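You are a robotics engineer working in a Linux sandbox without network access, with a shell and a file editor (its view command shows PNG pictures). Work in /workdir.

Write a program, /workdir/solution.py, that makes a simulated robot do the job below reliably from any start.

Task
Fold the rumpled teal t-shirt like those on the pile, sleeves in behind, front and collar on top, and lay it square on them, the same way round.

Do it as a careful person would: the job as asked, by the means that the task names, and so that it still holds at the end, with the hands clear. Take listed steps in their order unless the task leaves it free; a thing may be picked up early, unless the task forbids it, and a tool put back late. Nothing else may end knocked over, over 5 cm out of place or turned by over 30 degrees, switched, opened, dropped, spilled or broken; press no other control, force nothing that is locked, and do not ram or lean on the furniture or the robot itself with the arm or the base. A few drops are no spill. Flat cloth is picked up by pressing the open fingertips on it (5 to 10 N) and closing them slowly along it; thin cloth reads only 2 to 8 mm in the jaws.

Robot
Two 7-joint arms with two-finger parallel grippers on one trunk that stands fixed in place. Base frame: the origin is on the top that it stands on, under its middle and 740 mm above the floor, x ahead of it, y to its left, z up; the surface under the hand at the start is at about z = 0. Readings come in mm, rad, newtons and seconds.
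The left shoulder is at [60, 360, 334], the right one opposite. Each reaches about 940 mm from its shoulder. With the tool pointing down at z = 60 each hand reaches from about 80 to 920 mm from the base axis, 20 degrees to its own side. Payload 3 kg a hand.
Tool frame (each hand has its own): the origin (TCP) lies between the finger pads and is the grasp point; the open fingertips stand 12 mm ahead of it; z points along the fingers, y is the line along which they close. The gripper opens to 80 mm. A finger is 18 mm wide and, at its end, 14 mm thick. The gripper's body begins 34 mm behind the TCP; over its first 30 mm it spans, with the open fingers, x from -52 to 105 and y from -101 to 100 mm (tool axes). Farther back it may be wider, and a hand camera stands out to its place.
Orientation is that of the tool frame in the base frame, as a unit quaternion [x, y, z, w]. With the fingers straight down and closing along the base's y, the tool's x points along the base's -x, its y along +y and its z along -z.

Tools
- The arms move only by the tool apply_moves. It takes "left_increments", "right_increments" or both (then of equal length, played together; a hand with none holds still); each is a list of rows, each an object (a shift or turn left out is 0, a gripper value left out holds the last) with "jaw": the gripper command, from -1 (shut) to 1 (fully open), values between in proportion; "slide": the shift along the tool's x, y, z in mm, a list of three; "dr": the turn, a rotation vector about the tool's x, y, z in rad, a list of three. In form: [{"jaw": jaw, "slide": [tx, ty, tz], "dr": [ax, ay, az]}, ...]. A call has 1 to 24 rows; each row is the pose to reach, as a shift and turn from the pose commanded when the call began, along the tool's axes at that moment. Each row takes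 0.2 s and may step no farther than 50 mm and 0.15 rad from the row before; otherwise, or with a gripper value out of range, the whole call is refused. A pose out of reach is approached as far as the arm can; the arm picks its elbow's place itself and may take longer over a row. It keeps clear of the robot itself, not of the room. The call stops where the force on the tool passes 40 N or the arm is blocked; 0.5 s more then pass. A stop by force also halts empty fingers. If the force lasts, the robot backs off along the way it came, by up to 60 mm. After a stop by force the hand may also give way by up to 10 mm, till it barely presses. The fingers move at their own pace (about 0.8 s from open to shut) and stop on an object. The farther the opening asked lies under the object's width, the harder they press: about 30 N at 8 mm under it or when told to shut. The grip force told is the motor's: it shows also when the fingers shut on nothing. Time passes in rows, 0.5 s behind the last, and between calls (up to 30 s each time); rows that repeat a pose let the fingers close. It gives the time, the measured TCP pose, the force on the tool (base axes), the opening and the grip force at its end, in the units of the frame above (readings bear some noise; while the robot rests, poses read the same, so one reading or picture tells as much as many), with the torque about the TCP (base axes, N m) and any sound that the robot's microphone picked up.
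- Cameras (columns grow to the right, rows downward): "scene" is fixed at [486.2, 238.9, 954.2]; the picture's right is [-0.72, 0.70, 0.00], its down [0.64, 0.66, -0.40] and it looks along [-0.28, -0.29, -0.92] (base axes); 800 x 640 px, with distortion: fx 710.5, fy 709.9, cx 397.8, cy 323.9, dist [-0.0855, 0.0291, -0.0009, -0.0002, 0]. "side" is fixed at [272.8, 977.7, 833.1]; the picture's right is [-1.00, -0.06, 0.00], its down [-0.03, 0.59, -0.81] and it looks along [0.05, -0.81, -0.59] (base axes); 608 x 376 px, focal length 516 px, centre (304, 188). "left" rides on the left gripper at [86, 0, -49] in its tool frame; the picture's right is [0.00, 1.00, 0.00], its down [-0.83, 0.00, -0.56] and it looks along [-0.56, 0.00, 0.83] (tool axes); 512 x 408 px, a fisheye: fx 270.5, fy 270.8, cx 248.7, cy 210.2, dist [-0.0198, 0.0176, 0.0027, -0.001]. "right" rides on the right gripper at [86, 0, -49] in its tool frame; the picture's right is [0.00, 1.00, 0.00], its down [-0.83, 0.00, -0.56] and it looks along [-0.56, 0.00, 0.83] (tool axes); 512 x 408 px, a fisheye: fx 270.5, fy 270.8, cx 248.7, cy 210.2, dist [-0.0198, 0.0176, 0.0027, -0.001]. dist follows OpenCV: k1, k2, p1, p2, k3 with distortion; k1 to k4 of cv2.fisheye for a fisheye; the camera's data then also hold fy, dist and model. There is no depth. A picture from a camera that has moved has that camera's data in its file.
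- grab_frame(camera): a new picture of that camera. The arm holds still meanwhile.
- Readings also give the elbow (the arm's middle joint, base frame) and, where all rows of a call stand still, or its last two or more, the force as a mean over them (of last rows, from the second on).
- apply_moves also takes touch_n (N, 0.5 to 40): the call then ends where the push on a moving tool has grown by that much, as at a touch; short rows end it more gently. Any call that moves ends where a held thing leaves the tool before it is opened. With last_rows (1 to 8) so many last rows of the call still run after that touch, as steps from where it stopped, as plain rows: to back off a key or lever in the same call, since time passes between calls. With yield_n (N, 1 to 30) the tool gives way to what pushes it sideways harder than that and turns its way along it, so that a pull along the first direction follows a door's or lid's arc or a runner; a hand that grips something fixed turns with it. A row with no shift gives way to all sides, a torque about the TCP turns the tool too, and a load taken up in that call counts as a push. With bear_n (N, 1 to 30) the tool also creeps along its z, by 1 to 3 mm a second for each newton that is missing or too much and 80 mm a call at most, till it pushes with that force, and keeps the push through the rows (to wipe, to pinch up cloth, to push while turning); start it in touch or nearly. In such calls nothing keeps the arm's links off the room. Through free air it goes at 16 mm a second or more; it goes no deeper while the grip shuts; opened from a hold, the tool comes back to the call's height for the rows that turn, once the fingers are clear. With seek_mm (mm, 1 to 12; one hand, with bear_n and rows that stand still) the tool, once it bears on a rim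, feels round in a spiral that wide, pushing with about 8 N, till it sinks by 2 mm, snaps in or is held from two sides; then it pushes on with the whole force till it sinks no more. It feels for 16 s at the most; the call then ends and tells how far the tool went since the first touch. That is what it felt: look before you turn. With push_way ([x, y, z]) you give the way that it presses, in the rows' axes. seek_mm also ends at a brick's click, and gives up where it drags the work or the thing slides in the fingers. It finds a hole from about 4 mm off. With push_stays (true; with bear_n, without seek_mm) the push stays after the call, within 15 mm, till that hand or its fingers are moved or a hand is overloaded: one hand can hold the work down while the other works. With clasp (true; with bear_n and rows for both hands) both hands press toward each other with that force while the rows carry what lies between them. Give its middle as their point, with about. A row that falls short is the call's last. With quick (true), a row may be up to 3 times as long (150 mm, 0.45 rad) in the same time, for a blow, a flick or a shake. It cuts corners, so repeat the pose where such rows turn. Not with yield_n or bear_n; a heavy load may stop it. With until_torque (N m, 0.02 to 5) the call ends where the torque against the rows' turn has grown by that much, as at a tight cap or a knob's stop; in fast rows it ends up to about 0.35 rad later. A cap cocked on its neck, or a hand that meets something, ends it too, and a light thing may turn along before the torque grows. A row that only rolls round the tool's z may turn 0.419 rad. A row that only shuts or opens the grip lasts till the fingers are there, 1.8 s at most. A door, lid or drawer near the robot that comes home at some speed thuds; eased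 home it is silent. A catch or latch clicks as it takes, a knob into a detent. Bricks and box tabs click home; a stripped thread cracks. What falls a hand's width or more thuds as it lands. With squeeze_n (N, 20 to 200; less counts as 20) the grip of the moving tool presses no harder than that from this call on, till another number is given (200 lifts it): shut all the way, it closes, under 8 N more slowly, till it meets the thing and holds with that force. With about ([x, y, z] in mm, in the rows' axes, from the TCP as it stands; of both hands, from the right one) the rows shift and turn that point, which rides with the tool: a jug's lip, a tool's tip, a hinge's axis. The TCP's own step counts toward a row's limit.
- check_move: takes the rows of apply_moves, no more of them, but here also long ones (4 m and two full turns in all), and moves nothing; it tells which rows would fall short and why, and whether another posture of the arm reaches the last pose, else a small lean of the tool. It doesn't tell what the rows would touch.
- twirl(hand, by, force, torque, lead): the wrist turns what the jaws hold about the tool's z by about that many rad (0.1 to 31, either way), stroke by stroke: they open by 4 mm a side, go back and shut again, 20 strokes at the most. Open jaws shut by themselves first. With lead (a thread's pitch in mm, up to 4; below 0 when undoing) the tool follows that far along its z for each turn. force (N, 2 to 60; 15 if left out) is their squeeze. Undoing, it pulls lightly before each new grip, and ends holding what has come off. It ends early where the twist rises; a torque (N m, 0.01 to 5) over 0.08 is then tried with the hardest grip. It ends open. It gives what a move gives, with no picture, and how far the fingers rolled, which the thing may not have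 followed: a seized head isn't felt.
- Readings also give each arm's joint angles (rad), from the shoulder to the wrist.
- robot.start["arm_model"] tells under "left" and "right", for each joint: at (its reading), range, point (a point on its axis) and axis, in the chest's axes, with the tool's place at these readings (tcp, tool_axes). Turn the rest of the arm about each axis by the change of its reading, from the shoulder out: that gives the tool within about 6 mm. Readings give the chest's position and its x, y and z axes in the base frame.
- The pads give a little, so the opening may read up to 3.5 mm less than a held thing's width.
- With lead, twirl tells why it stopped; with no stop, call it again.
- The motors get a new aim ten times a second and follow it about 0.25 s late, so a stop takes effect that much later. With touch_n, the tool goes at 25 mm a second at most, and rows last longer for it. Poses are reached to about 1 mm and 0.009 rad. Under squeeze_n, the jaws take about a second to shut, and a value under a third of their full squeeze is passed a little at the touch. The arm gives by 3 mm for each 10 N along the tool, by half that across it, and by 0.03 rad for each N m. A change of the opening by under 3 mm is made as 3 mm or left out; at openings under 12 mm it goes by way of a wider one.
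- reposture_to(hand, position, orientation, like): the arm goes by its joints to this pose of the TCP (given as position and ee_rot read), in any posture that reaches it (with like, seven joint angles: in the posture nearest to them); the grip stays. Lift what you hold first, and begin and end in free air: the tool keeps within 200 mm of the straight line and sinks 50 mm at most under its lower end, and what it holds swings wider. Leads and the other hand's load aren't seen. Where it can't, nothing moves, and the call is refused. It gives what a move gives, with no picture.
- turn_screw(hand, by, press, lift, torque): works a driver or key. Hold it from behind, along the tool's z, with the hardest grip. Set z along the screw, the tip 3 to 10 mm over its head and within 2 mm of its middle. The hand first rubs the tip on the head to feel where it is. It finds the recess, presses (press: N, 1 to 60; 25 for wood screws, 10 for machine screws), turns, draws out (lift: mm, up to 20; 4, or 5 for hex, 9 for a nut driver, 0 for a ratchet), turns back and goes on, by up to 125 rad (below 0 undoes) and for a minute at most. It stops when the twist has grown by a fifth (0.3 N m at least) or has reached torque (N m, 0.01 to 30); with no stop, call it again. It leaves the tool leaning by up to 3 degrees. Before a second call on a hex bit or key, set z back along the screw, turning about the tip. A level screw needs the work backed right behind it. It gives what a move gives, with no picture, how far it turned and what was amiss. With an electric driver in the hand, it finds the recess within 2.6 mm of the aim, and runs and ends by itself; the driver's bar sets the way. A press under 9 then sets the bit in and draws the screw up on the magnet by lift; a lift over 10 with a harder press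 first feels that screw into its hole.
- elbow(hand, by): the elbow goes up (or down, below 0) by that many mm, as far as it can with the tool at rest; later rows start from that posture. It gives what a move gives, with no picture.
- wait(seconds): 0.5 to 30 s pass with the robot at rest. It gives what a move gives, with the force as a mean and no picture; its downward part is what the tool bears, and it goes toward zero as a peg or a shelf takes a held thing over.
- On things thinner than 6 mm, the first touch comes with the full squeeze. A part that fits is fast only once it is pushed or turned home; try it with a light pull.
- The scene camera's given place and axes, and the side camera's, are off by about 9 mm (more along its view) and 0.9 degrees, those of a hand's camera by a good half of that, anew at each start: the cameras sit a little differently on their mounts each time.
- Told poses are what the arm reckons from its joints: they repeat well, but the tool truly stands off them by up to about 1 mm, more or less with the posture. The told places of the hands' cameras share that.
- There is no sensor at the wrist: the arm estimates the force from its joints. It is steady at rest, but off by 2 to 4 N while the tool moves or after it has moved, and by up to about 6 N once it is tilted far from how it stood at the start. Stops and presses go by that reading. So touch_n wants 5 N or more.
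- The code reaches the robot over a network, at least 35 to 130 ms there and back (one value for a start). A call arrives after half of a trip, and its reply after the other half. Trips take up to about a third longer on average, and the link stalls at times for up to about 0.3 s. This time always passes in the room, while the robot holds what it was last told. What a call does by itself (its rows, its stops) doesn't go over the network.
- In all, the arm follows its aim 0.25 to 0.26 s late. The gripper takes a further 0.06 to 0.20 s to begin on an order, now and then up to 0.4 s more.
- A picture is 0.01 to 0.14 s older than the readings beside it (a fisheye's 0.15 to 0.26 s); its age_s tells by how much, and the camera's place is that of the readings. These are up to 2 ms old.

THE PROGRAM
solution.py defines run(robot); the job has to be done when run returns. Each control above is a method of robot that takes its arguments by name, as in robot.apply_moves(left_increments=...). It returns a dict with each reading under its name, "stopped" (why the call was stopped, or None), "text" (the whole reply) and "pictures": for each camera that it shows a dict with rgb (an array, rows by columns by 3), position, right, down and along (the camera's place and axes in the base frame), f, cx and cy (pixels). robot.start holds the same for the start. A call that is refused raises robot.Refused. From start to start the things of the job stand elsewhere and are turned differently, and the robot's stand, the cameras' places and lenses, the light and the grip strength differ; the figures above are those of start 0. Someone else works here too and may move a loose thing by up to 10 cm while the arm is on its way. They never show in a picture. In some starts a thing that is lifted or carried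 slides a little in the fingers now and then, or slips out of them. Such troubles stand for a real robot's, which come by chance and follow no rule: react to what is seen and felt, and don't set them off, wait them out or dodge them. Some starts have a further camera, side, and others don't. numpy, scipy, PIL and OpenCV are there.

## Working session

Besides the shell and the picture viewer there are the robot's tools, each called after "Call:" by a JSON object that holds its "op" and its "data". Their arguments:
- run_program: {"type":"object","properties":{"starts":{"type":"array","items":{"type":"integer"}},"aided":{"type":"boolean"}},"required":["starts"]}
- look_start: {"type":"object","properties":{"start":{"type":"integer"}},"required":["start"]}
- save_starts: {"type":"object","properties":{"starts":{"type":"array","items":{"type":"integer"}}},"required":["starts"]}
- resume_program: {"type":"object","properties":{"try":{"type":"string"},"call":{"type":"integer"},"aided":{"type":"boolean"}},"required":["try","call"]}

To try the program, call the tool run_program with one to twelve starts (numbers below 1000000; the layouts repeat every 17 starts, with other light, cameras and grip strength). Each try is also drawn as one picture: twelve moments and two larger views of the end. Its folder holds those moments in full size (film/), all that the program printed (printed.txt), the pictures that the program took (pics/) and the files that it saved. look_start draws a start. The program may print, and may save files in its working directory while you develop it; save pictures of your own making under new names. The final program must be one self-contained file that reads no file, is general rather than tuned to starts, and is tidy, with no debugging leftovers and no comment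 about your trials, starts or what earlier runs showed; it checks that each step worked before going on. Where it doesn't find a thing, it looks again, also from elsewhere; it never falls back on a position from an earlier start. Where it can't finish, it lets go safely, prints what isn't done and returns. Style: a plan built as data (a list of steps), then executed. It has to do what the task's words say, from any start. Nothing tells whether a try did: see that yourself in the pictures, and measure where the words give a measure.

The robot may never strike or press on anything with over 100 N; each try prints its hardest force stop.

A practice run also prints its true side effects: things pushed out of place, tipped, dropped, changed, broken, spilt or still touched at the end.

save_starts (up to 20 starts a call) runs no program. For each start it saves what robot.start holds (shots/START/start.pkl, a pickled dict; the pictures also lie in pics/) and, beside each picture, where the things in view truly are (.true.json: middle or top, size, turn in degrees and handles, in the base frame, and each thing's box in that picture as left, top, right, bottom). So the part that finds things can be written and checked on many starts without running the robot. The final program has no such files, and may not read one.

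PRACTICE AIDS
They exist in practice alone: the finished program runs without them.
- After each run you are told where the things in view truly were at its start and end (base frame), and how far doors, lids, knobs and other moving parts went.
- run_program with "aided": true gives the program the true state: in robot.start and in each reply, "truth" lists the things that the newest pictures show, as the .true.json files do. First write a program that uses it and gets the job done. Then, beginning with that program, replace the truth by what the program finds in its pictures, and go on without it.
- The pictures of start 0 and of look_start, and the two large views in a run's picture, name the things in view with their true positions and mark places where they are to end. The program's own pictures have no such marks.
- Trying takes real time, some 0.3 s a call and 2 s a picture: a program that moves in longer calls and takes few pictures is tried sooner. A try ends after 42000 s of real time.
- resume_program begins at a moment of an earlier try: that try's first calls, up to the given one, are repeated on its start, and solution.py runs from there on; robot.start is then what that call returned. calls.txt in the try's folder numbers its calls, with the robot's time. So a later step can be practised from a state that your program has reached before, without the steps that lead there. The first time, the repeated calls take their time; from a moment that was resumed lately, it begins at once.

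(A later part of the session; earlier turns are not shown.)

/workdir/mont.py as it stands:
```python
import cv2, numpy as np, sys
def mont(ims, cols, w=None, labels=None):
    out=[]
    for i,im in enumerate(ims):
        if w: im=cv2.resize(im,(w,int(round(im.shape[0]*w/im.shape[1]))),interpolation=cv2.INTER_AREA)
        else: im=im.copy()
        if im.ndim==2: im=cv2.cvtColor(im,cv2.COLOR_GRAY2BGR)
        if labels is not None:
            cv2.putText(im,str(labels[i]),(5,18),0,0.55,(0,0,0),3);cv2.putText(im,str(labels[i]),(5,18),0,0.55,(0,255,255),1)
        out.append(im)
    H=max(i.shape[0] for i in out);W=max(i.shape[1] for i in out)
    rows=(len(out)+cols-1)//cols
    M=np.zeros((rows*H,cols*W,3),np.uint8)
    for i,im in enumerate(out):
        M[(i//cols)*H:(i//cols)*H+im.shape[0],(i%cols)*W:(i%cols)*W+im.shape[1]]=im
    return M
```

View /workdir/tmp/m_scene.png

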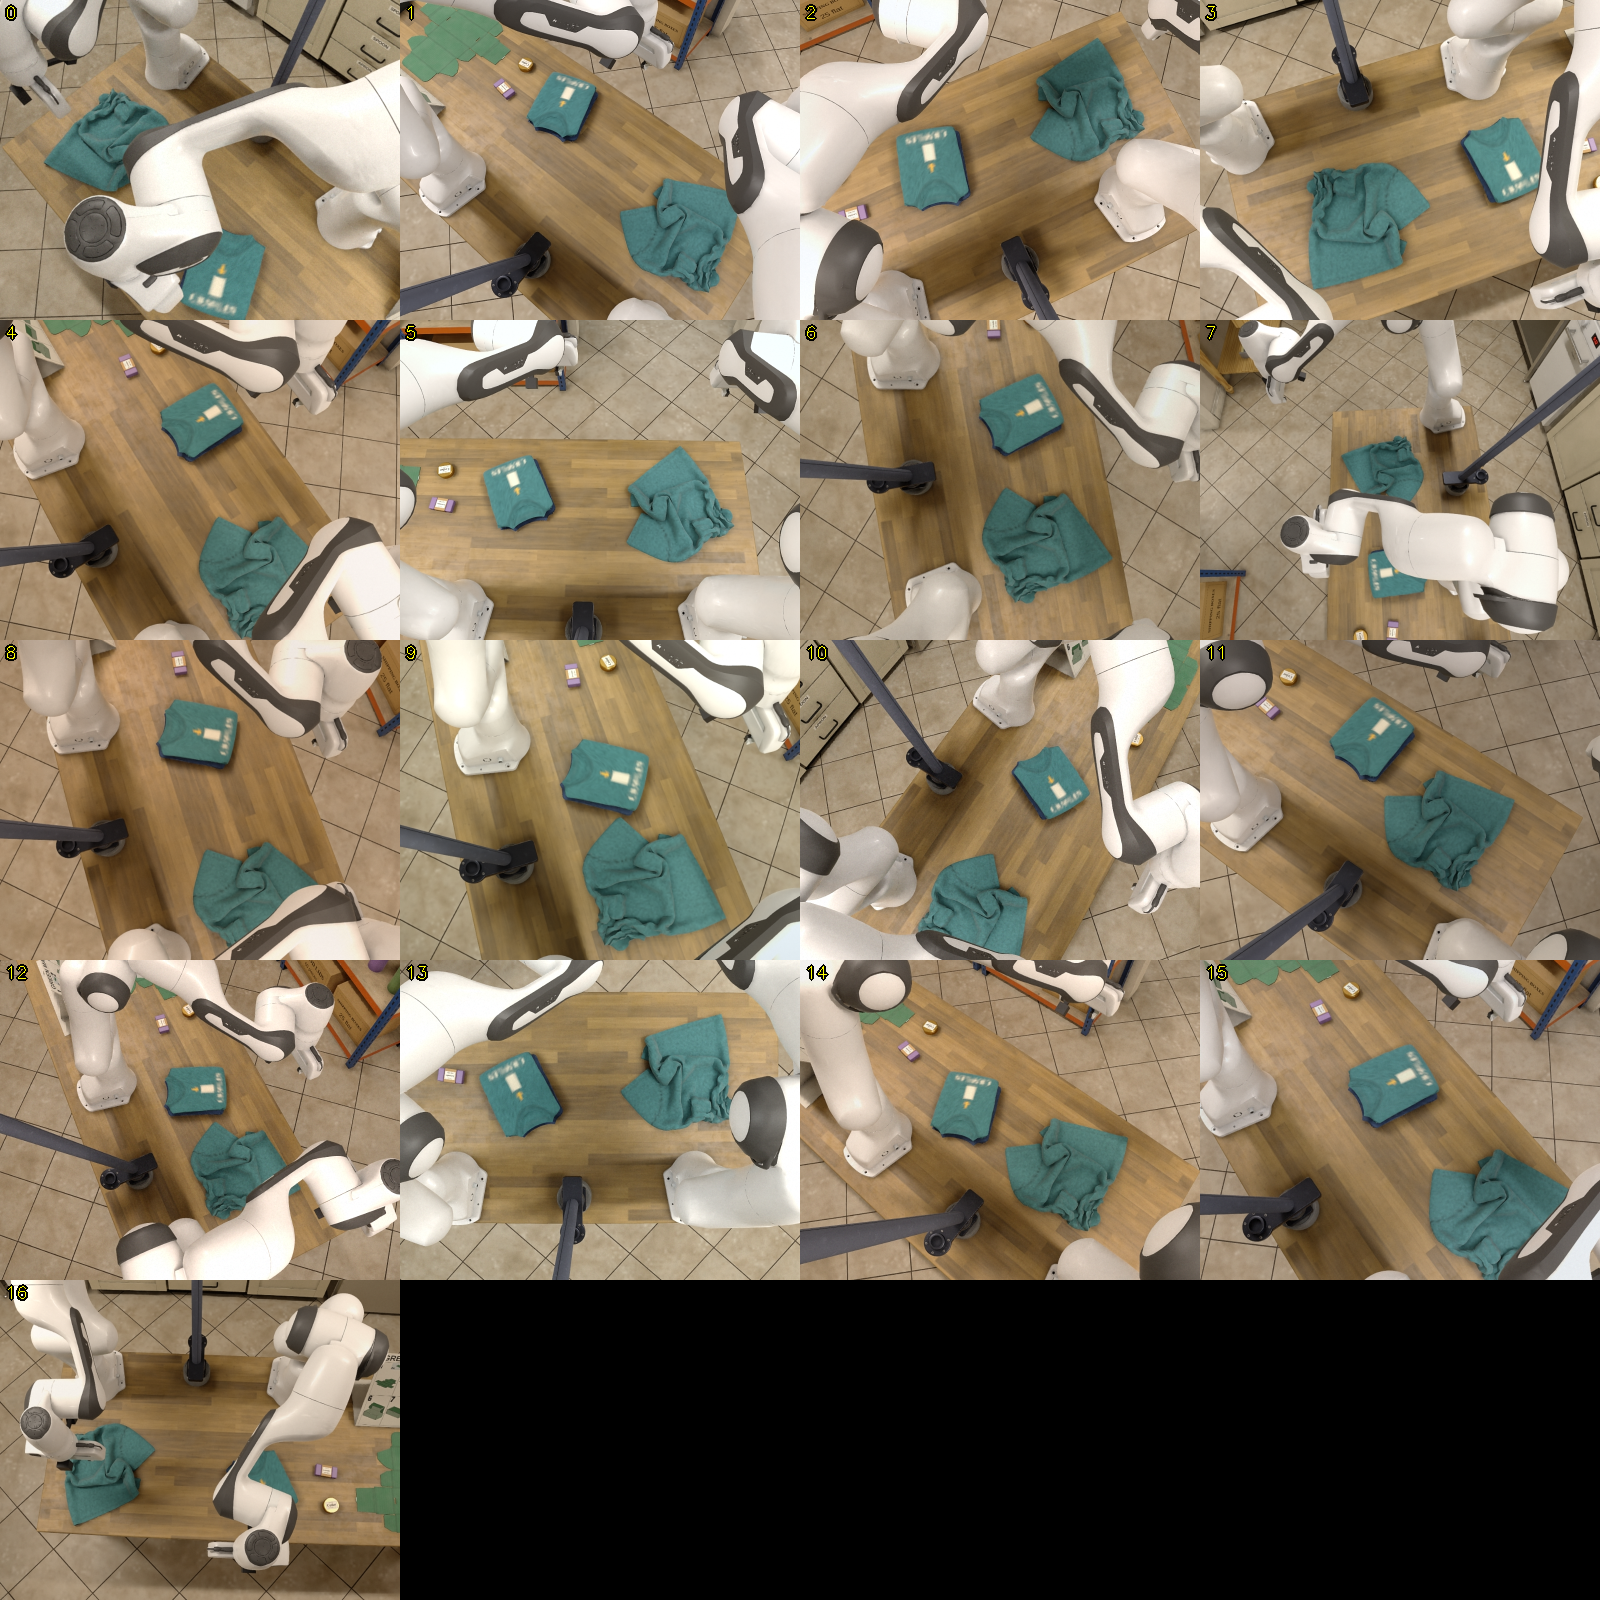

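View /workdir/tmp/m_side.png

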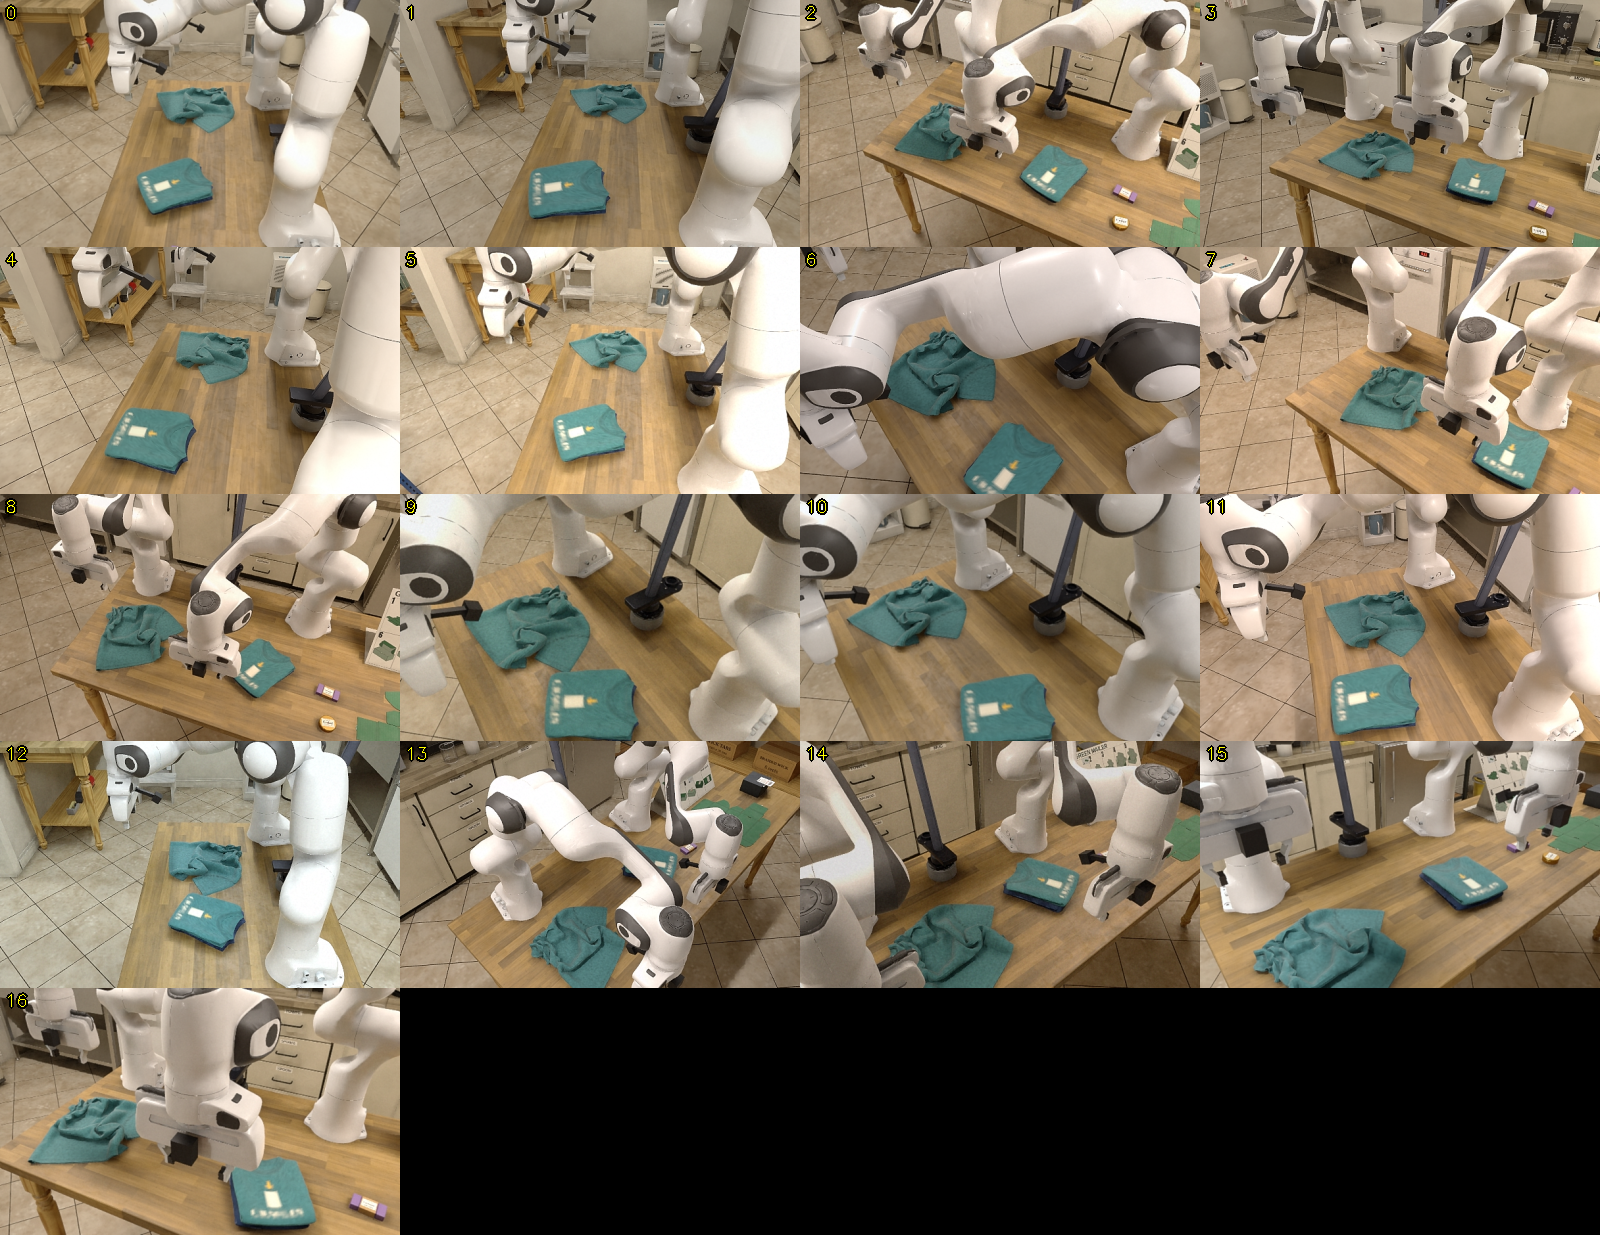

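```bash
cd /workdir; cat > geo.py <<'E'
import cv2, numpy as np, pickle, json
def project(cam,P):
    P=np.asarray(P,float); d=P-np.array(cam['position'])
    x=d@np.array(cam['right']); y=d@np.array(cam['down']); z=d@np.array(cam['along'])
    f=cam['f']; fy=cam.get('fy',f); k=cam.get('dist')
    if cam.get('model')=='fisheye':
        r=np.hypot(x,y)+1e-9; th=np.arctan2(r,z)
        td=th*(1+k[0]*th**2+k[1]*th**4+k[2]*th**6+k[3]*th**8)
        a=x/r*td;b=y/r*td; bad=th>1.2
    else:
        bad=z<1; z=np.maximum(z,1); a=x/z;b=y/z
        if k is not None:
            r2=a*a+b*b; bad|=r2>1.0; s=1+k[0]*r2+k[1]*r2**2+k[4]*r2**3
            a,b=a*s+2*k[2]*a*b+k[3]*(r2+2*a*a), b*s+k[2]*(r2+2*b*b)+2*k[3]*a*b
    u=np.where(bad,-1e3,cam['cx']+f*a); v=np.where(bad,-1e3,cam['cy']+fy*b)
    return np.stack([u,v],-1)
def top(cam,rgb,z=0,x0=-120,x1=720,y0=-750,y1=750,s=1.0):
    # up = +x, left = +y
    xs=np.arange(x1,x0,-s); ys=np.arange(y1,y0,-s)
    X,Y=np.meshgrid(xs,ys,indexing='ij')
    uv=project(cam,np.stack([X,Y,np.full_like(X,z,dtype=float)],-1)).astype(np.float32)
    return cv2.remap(rgb,uv[...,0],uv[...,1],cv2.INTER_CUBIC)
def grid(im,x1=720,y1=750,s=1.0,step=100):
    im=im.copy();H,W=im.shape[:2]
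    ov=im.copy()
    for x in range(-1000,1000,step):
        r=int((x1-x)/s)
        if 0<=r<H: cv2.line(ov,(0,r),(W,r),(255,255,255),1); cv2.putText(im,str(x),(0,r-2),0,0.4,(0,255,255),1);cv2.putText(ov,str(x),(0,r-2),0,0.4,(0,255,255),1)
    for y in range(-1000,1000,step):
        c=int((y1-y)/s)
        if 0<=c<W: cv2.line(ov,(c,0),(c,H),(255,255,255),1); cv2.putText(im,str(y),(c+2,H-3),0,0.4,(0,255,255),1);cv2.putText(ov,str(y),(c+2,H-3),0,0.4,(0,255,255),1)
    return cv2.addWeighted(im,0.75,ov,0.25,0)
def load(p):
    p=p.rsplit('.',1)[0] if p.endswith(('.png','.json')) else p
    return json.load(open(p+'.json')), cv2.imread(p+'.png')
E
python3 -c "
from mont import *; from geo import *
ims=[]
for i in range(17):
    c,im=load(f'shots/{i}/pics/000_scene')
    ims.append(grid(top(c,im,s=2.8),s=2.8))
cv2.imwrite('tmp/m_top.png',mont(ims,3,None,list(range(17))))
ims=[]
for i in (3,9,11,14):
    c,im=load(f'shots/{i}/pics/000_scene')
    t=json.load(open(f'shots/{i}/pics/000_scene.true.json'))['things'][0]
    cx,cy=t['centre'][:2]
    s=0.7
    T=top(c,im,8,cx-250,cx+270,cy-260,cy+260,s)
    for k,p in enumerate(t['own_corners']+[t['neck']]):
        q=(int((cy+260-p[1])/s),int((cx+270-p[0])/s)); cv2.circle(T,q,4,(0,0,255),1); cv2.putText(T,str(k),q,0,0.5,(0,0,255),1)
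    ims.append(grid(T,cx+270,cy+260,s))
cv2.imwrite('tmp/m_sh.png',mont(ims,2))
"
```

```text
(no output)
```

View /workdir/tmp/m_top.png

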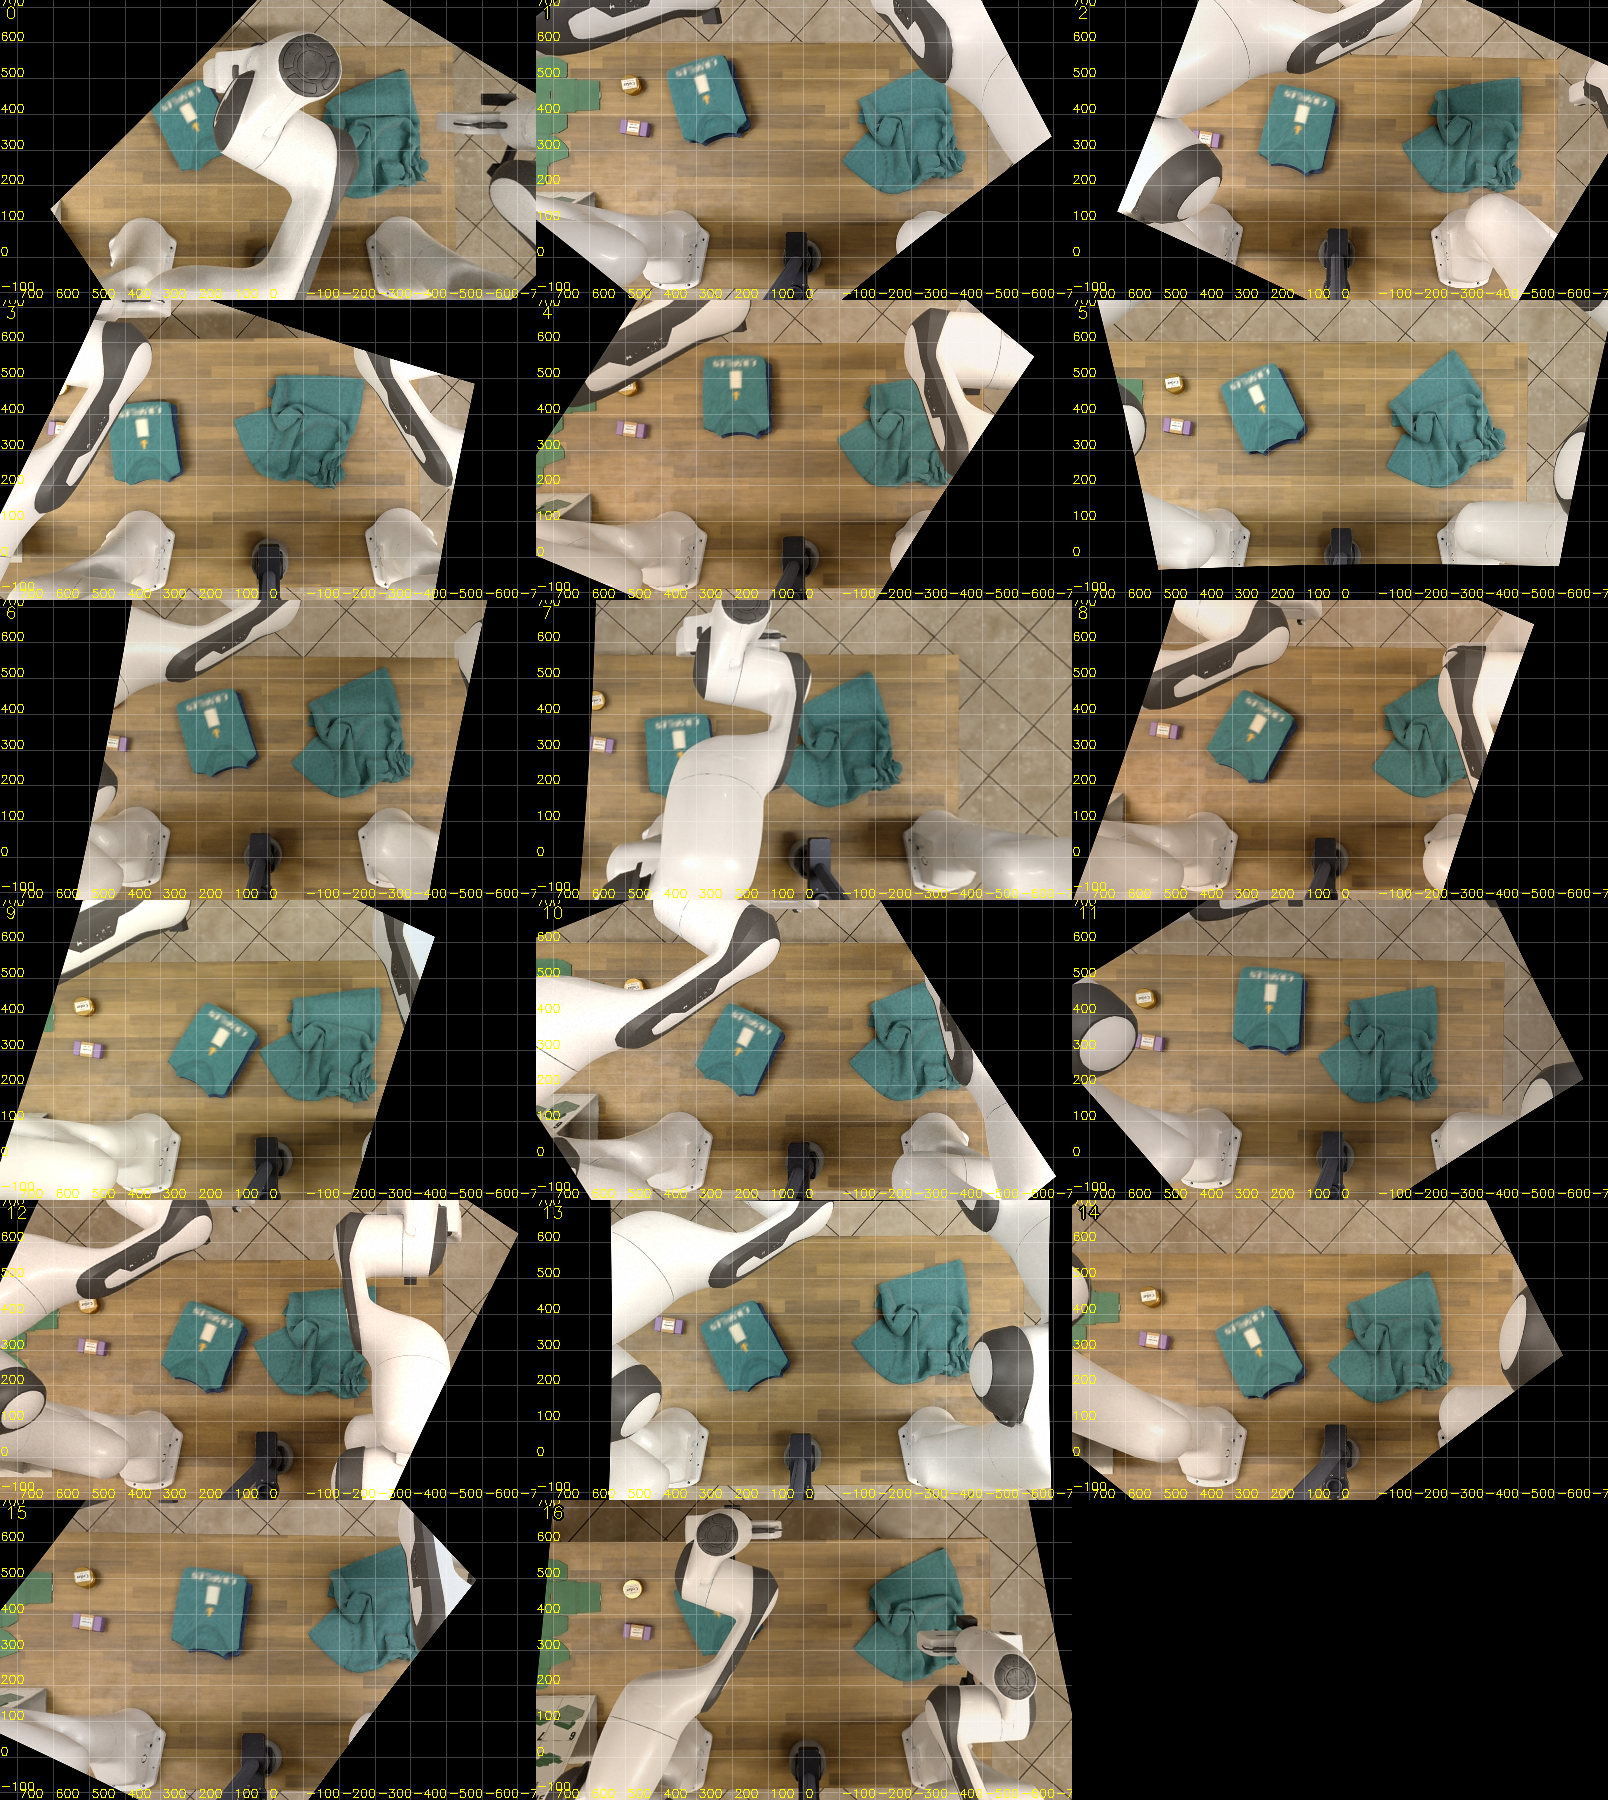

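View /workdir/tmp/m_sh.png

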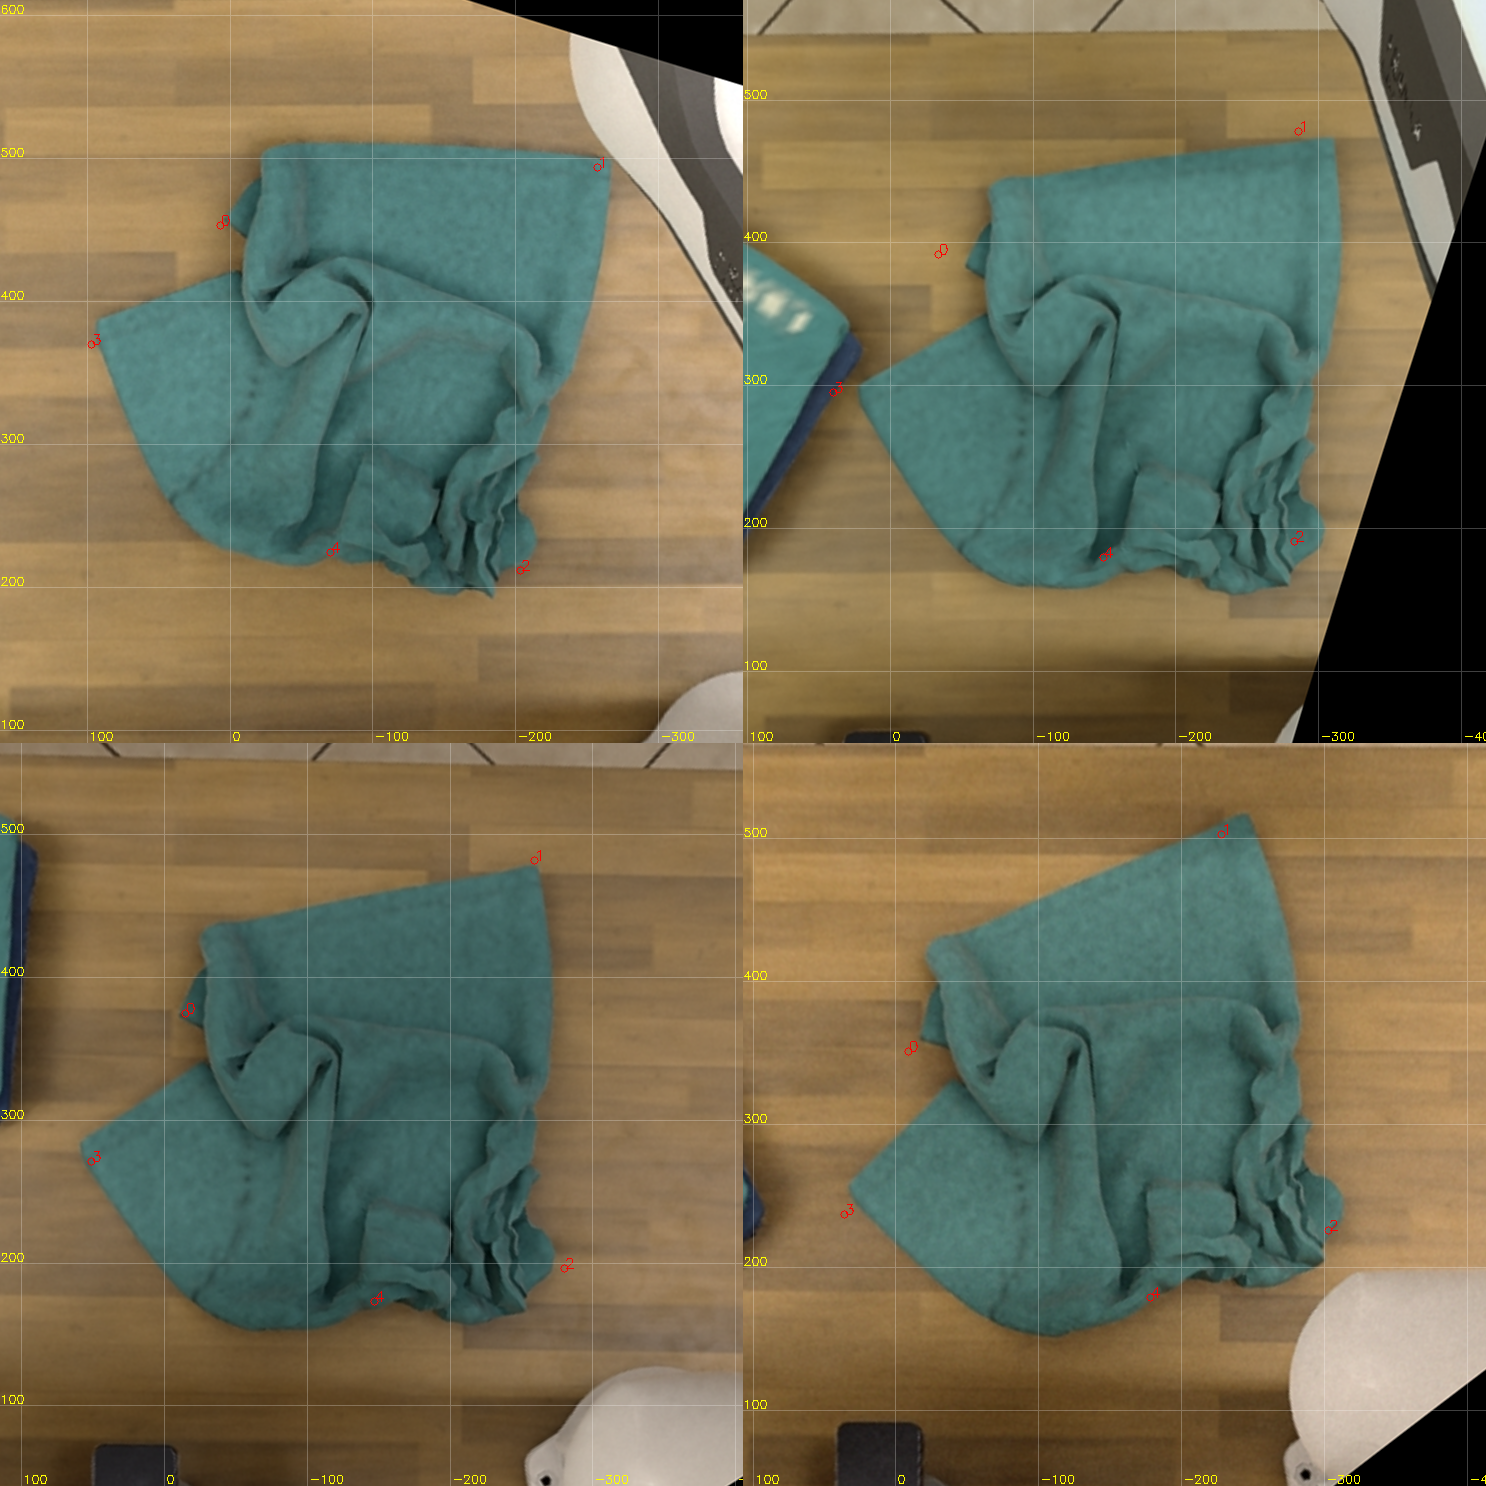

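```bash
cd /workdir; which gcc g++ clang cc; python3 -V; python3 -c "import numba" ; mkdir -p exp; cat > lib.py <<'E'
import numpy as np, cv2, time
from scipy.spatial.transform import Rotation as Rot, Slerp
HANDS=('left','right')
def down(yaw=0,tilt=0,roll=0):
    """yaw deg about base z; tilt deg: fingers point toward the hand's forward (+) ; roll: fingers point toward hand's left"""
    return Rot.from_euler('z',yaw,degrees=True)*Rot.from_euler('y',-tilt,degrees=True)*Rot.from_euler('x',roll,degrees=True)*Rot.from_quat([0,1,0,0])
class Rig:
    def __init__(s,robot):
        s.r=robot; s.st=dict(robot.start); s.t0=time.time()
        s.jaw={h:(1.0 if s.st[h+'_opening']>70 else (-1.0 if s.st[h+'_opening']<12 else s.st[h+'_opening']/40-1)) for h in HANDS}
    def upd(s,o):
        s.st.update(o); return o
    def pos(s,h): return np.array(s.st[h+'_position'],float)
    def rot(s,h): return Rot.from_quat(s.st[h+'_ee_rot'])
    def log(s,tag):
        t=f"[{s.st['t']:.1f}s real {time.time()-s.t0:.0f}] {tag}: stop={s.st['stopped']}"
        for h in HANDS: t+=f" | {h[0]} {np.round(s.pos(h)).tolist()} F{np.round(s.st[h+'_ft_force'],1).tolist()} o{s.st[h+'_opening']:.1f}"
        print(t,flush=True)
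    def rows(s,h,poses):
        p0,R0=s.pos(h),s.rot(h)
        return [dict(slide=R0.inv().apply(p-p0).tolist(),dr=(R0.inv()*R).as_rotvec().tolist(),jaw=float(j)) for p,R,j in poses]
    def play(s,tracks,**kw):
        n=len(next(iter(tracks.values())))
        for a in range(0,n,24):
            args={h+'_increments':s.rows(h,t[a:a+24]) for h,t in tracks.items()}
            o=s.upd(s.r.apply_moves(**args,**kw))
            for h,t in tracks.items(): s.jaw[h]=t[min(a+24,n)-1][2]
            if o['stopped']: 
                print('STOP',o['stopped']); break
        return o
    def go(s,step=40,hold=0,**goals):
        """goals: hand -> list of waypoints (pos, rot or None, jaw or None)"""
        kw={k:goals.pop(k) for k in list(goals) if k not in HANDS}
        cur={h:(s.pos(h),s.rot(h),s.jaw[h]) for h in goals}; tr={h:[] for h in goals}
        for i in range(len(next(iter(goals.values())))):
            nx={};n=1
            for h in goals:
                w=list(goals[h][i])+[None,None]; c=cur[h]
                nx[h]=(c[0] if w[0] is None else np.array(w[0],float),c[1] if w[1] is None else w[1],c[2] if w[2] is None else w[2])
                n=max(n,int(np.ceil(np.linalg.norm(nx[h][0]-c[0])/step)),int(np.ceil((c[1].inv()*nx[h][1]).magnitude()/(0.4 if kw.get('quick') else 0.13))))
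            for h in goals:
                c,d=cur[h],nx[h]; rv=(c[1].inv()*d[1]).as_rotvec()
                for k in range(1,n+1):
                    tr[h].append((c[0]+(d[0]-c[0])*k/n,c[1]*Rot.from_rotvec(rv*k/n),d[2]))
            cur=nx
        for h in tr: tr[h]+=[tr[h][-1]]*hold
        return s.play(tr,**kw)
    def pic(s,c='scene'):
        o=s.r.grab_frame(camera=c)
        if 'truth' in o: s.st['truth']=o['truth']
        return o['pictures'][c]
    def thing(s,name='teal t-shirt'):
        T=s.st['truth']; T=T['things'] if isinstance(T,dict) else T
        return next((t for t in T if t['name']==name),None)
    def pinch(s,hands,n=6,bear=7):
        tr={h:[(s.pos(h),s.rot(h),s.jaw[h])]*3 for h in hands}
        for h in hands:
            tr[h]+=[(s.pos(h),s.rot(h),j) for j in np.linspace(s.jaw[h],-1,n+1)[1:]]
        return s.play(tr,bear_n=bear)
E
cat > mk.sh <<'E'
#!/bin/bash
cat lib.py exp/$1.py > solution.py
E
chmod +x mk.sh
cat > exp/e1.py <<'E'
def run(robot):
    g=Rig(robot); T=g.thing(); print(T)
    c=np.array(T['own_corners'])
    g.log('start')
    u=c[1]-c[0];u[2]=0;u/=np.linalg.norm(u); v=np.array([u[1],-u[0],0])
    pr=c[1]-u*25+v*22; pl=np.array([478,-45,0.])
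    g.go(left=[([pl[0],pl[1],200],down(0),0.2)],right=[([pr[0],pr[1],200],down(0),0.2)]); g.log('above')
    print(g.st['text']); print(list(g.st['pictures']))
    g.go(left=[([pl[0],pl[1],40],)],right=[([pr[0],pr[1],22],)]); g.log('low')
    g.go(right=[([pr[0],pr[1],5],)],step=5,touch_n=5); g.log('touch r')
    g.go(left=[([pl[0],pl[1],5],)],step=5,touch_n=5); g.log('touch l')
    g.pinch(HANDS); g.log('pinch'); print(g.st['text'])
    g.pic('left');g.pic('right')
    g.go(left=[([pl[0],pl[1],100],)],right=[([pr[0],pr[1],100],)]); g.log('lift')
    g.pic('left');g.pic('right');g.pic('side')
    g.go(left=[([400,10,520],)],right=[([400,-240,520],)]); g.log('lift')
    g.pic('left');g.pic('right');g.pic('side');g.pic('scene'); print(g.thing())
E
./mk.sh e1
```

```text
Python 3.13.15
which: no gcc in (/usr/local/sbin:/usr/local/bin:/usr/sbin:/usr/bin:/sbin:/bin)
which: no g++ in (/usr/local/sbin:/usr/local/bin:/usr/sbin:/usr/bin:/sbin:/bin)
which: no clang in (/usr/local/sbin:/usr/local/bin:/usr/sbin:/usr/bin:/sbin:/bin)
which: no cc in (/usr/local/sbin:/usr/local/bin:/usr/sbin:/usr/bin:/sbin:/bin)
Traceback (most recent call last):
  File "<string>", line 1, in <module>
    import numba
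ModuleNotFoundError: No module named 'numba'
```

Call:
{"op": "run_program", "data": {"starts": [3], "aided": true}}

```text
start 3: the program ran to its end; ended at 19 s after 16 calls; force stops 0; side effects: cs shirt is still touched; picture: runs/002_start3/film.png
truly, at the start (base frame, mm): teal t-shirt middle [341.0, -99.0, 11.0], its own corners (two of the hem, then the upper outer ends) [[453.0, 7.0, 2.0], [494.0, -257.0, 2.0], [212.0, -203.0, 3.0], [370.0, 97.0, 1.0]], the middle of its top edge [224.0, -70.0, 3.0], 55% lying open; folded teal t-shirt middle [322.0, 339.0, 31.0], turned 95.0 degrees; folded blue t-shirt middle [310.0, 331.0, 10.0], turned 93.0 degrees
truly, at the end (base frame, mm): teal t-shirt middle [378.0, -92.0, 340.0], its own corners (two of the hem, then the upper outer ends) [[415.0, 1.0, 494.0], [424.0, -227.0, 505.0], [406.0, -262.0, 207.0], [430.0, -4.0, 215.0]], the middle of its top edge [359.0, -63.0, 152.0], 16% lying open; folded teal t-shirt middle [322.0, 339.0, 31.0], turned 95.0 degrees
s was asked; the commanded pose now lies on the row's line, as far along as the tool got
[5.2s real 50] touch r: stop=stopped in row 2 (right hand): the force on the tool changed by as much as was asked; the commanded pose now lies on the row's line, as far along as the tool got | l [476.0, -39.0, 35.0] F[-1.8, 0.9, -0.4] o48.1 | r [469.0, -239.0, 24.0] F[-0.4, -1.6, 1.2] o48.1
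STOP stopped in row 4 (left hand): the force on the tool changed by as much as was asked; the commanded pose now lies on the row's line, as far along as the tool got
[6.6s real 81] touch l: stop=stopped in row 4 (left hand): the force on the tool changed by as much as was asked; the commanded pose now lies on the row's line, as far along as the tool got | l [477.0, -40.0, 26.0] F[-1.4, 0.3, 0.8] o48.1 | r [469.0, -240.0, 24.0] F[-0.6, -1.7, 0.7] o48.1
[14.3s real 318] pinch: stop=None | l [478.0, -41.0, 15.0] F[-1.5, 2.7, 8.8] o4.1 | r [470.0, -240.0, 14.0] F[-0.7, -3.2, 5.3] o6.7
t: 14.3
left_position: [477.8, -40.9, 15.3]
left_ee_rot: [-0.004, 1.0, -0.009, -0.004]
left_ft_force: [-1.5, 2.7, 8.8]
left_mean force: [-0.36, 2.14, 5.37]
left_wrist_torque: [-0.37, -0.01, -0.02]
left_opening: 4.1
left_gripper_force: 36.6
left_joint angles: [0.543, 0.66, 0.199, 2.065, -0.248, 0.435, 0.935]
left_elbow: [271.9, 213.1, 534.2]
right_position: [469.8, -239.7, 14.2]
right_ee_rot: [0.001, 0.999, 0.031, 0.008]
right_ft_force: [-0.7, -3.2, 5.3]
right_mean force: [-0.61, -2.45, 5.29]
right_wrist_torque: [0.48, -0.2, 0.13]
right_opening: 6.7
right_gripper_force: 8.0
right_joint angles: [0.065, 0.426, 0.166, 2.599, -0.119, 0.094, 0.337]
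right_elbow: [264.0, -332.9, 588.1]
left joints allow a turn about the tool's z of: [5.061, -1.745]
right joints allow a turn about the tool's z of: [2.618, -4.712]
chest position: [-0.2, 0.1, 334.0]
chest axes: [[1.0, 0.0, 0.0002], [0.0, 1.0, -0.0001], [-0.0002, 0.0001, 1.0]]
[15.7s real 357] lift: stop=None | l [478.0, -43.0, 96.0] F[-3.4, 12.4, 1.7] o4.1 | r [469.0, -238.0, 96.0] F[2.5, -12.8, -3.1] o6.7
[18.7s real 445] lift: stop=None | l [398.0, -10.0, 523.0] F[-0.4, -6.7, 0.6] o4.1 | r [399.0, -225.0, 521.0] F[0.1, 7.0, -2.0] o7.0
{'name': 'teal t-shirt', 'centre': [377.0, -92.0, 340.0], 'corners': [[415.0, -263.0, 219.0], [409.0, 54.0, 209.0], [328.0, 2.0, 182.0], [377.0, -251.0, 205.0]], 'top_z': 540.0, 'own_corners': [[415.0, 1.0, 494.0], [424.0, -227.0, 505.0], [407.0, -260.0, 207.0], [428.0, -4.0, 215.0]], 'lies_open': 0.16, 'neck': [359.0, -63.0, 152.0]}
```

```bash
cd /workdir; ls -R runs/002_start3 | head -70; cat runs/002_start3/calls.txt; head -40 runs/002_start3/printed.txt
```

```text
runs/002_start3:
calls.txt
film
film.png
pics
printed.txt
solution.py

runs/002_start3/film:
00_0s.png
01_0s.png
02_5s.png
03_5s.png
04_5s.png
05_14s.png
06_14s.png
07_19s.png
08_19s.png
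09_19s.png
10_19s.png
11_19s.png

runs/002_start3/pics:
000_left.json
000_left.png
000_right.json
000_right.png
000_scene.json
000_scene.png
000_side.json
000_side.png
008_left.json
008_left.png
009_right.json
009_right.png
011_left.json
011_left.png
012_right.json
012_right.png
013_side.json
013_side.png
015_left.json
015_left.png
016_right.json
016_right.png
017_side.json
017_side.png
018_scene.json
018_scene.png
1 2.6 s apply_moves
2 4.2 s apply_moves
3 5.2 s apply_moves
4 6.6 s apply_moves
5 14.3 s apply_moves
6 14.4 s grab_frame
7 14.5 s grab_frame
8 15.7 s apply_moves
9 15.7 s grab_frame
10 15.8 s grab_frame
11 15.9 s grab_frame
12 18.7 s apply_moves
13 18.8 s grab_frame
14 18.8 s grab_frame
15 18.9 s grab_frame
16 19.0 s grab_frame
{'name': 'teal t-shirt', 'centre': [341.0, -99.0, 11.0], 'corners': [[499.0, -22.0, 19.0], [265.0, 53.0, 1.0], [190.0, -178.0, 24.0], [493.0, -265.0, 10.0]], 'top_z': 45.0, 'own_corners': [[453.0, 7.0, 2.0], [494.0, -257.0, 2.0], [212.0, -203.0, 3.0], [370.0, 97.0, 1.0]], 'lies_open': 0.55, 'neck': [224.0, -70.0, 3.0]}
[0.0s real 0] start: stop=None | l [630.0, 268.0, 320.0] F[0.0, 0.0, 0.0] o79.9 | r [637.0, -260.0, 269.0] F[0.0, 0.0, 0.0] o79.9
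[2.6s real 8] above: stop=None | l [480.0, -41.0, 199.0] F[0.1, 16.7, -1.1] o48.1 | r [468.0, -241.0, 198.0] F[0.8, -15.8, 0.2] o48.1
t: 2.6
left_position: [479.5, -41.1, 199.2]
left_ee_rot: [0.0, 1.0, -0.017, 0.001]
left_ft_force: [0.1, 16.7, -1.1]
left_wrist_torque: [-1.65, -0.17, -0.29]
left_opening: 48.1
left_gripper_force: 0.0
left_joint angles: [0.457, 0.265, 0.309, 2.11, -0.084, 0.757, 0.815]
left_elbow: [190.9, 268.1, 617.8]
right_position: [468.0, -240.7, 198.4]
right_ee_rot: [0.007, 1.0, 0.016, 0.0]
right_ft_force: [0.8, -15.8, 0.2]
right_wrist_torque: [1.36, 0.12, 0.03]
right_opening: 48.1
right_gripper_force: 0.1
right_joint angles: [0.136, -0.147, 0.147, 2.63, 0.084, 0.651, 0.227]
right_elbow: [92.9, -343.1, 658.9]
left joints allow a turn about the tool's z of: [5.061, -1.222]
right joints allow a turn about the tool's z of: [1.745, -4.014]
chest position: [-0.1, 0.1, 334.0]
chest axes: [[1.0, 0.0, 0.0], [0.0, 1.0, 0.0], [0.0, 0.0, 1.0]]
[]
[4.2s real 21] low: stop=None | l [476.0, -39.0, 36.0] F[3.9, 12.6, -6.3] o48.1 | r [469.0, -239.0, 26.0] F[-3.0, -13.6, 6.9] o48.1
STOP stopped in row 2 (right hand): the force on the tool changed by as much as was asked; the commanded pose now lies on the row's line, as far along as the tool got
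[5.2s real 50] touch r: stop=stopped in row 2 (right hand): the force on the tool changed by as much as was asked; the commanded pose now lies on the row's line, as far along as the tool got | l [476.0, -39.0, 35.0] F[-1.8, 0.9, -0.4] o48.1 | r [469.0, -239.0, 24.0] F[-0.4, -1.6, 1.2] o48.1
STOP stopped in row 4 (left hand): the force on the tool changed by as much as was asked; the commanded pose now lies on the row's line, as far along as the tool got
[6.6s real 81] touch l: stop=stopped in row 4 (left hand): the force on the tool changed by as much as was asked; the commanded pose now lies on the row's line, as far along as the tool got | l [477.0, -40.0, 26.0] F[-1.4, 0.3, 0.8] o48.1 | r [469.0, -240.0, 24.0] F[-0.6, -1.7, 0.7] o48.1
[14.3s real 318] pinch: stop=None | l [478.0, -41.0, 15.0] F[-1.5, 2.7, 8.8] o4.1 | r [470.0, -240.0, 14.0] F[-0.7, -3.2, 5.3] o6.7
t: 14.3
left_position: [477.8, -40.9, 15.3]
left_ee_rot: [-0.004, 1.0, -0.009, -0.004]
left_ft_force: [-1.5, 2.7, 8.8]
left_mean force: [-0.36, 2.14, 5.37]
left_wrist_torque: [-0.37, -0.01, -0.02]
left_opening: 4.1
left_gripper_force: 36.6
left_joint angles: [0.543, 0.66, 0.199, 2.065, -0.248, 0.435, 0.935]
```

View /workdir/runs/002_start3/film.png

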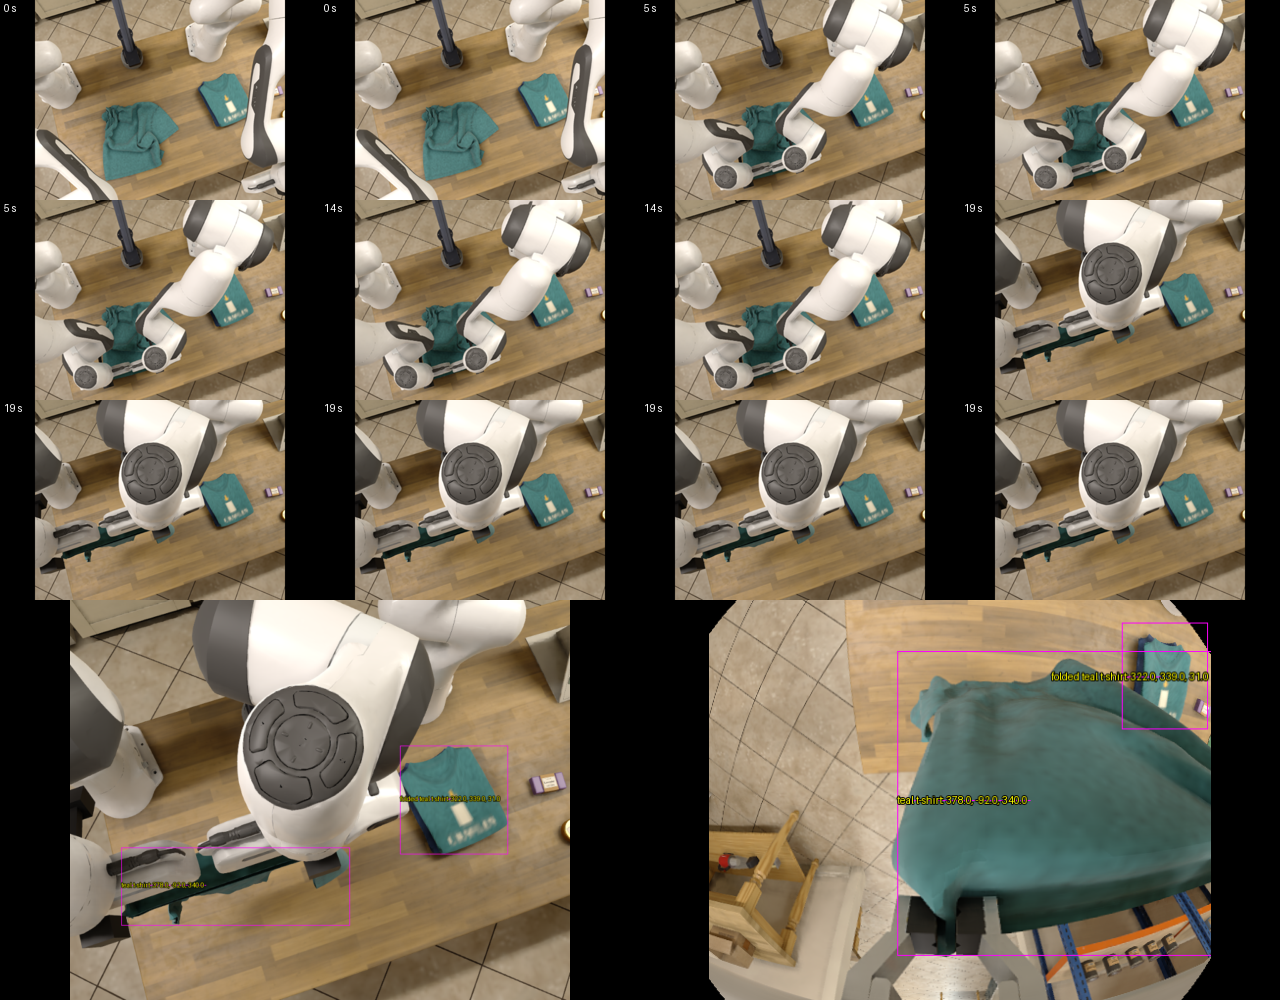

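```bash
cd /workdir; python3 -c "
from mont import *; import glob
fs=sorted(glob.glob('runs/002_start3/pics/*.png'))[4:-1]
cv2.imwrite('tmp/a.png',mont([cv2.imread(f) for f in fs],3,520,[f.split('/')[-1] for f in fs]))"
```

```text
(no output)
```

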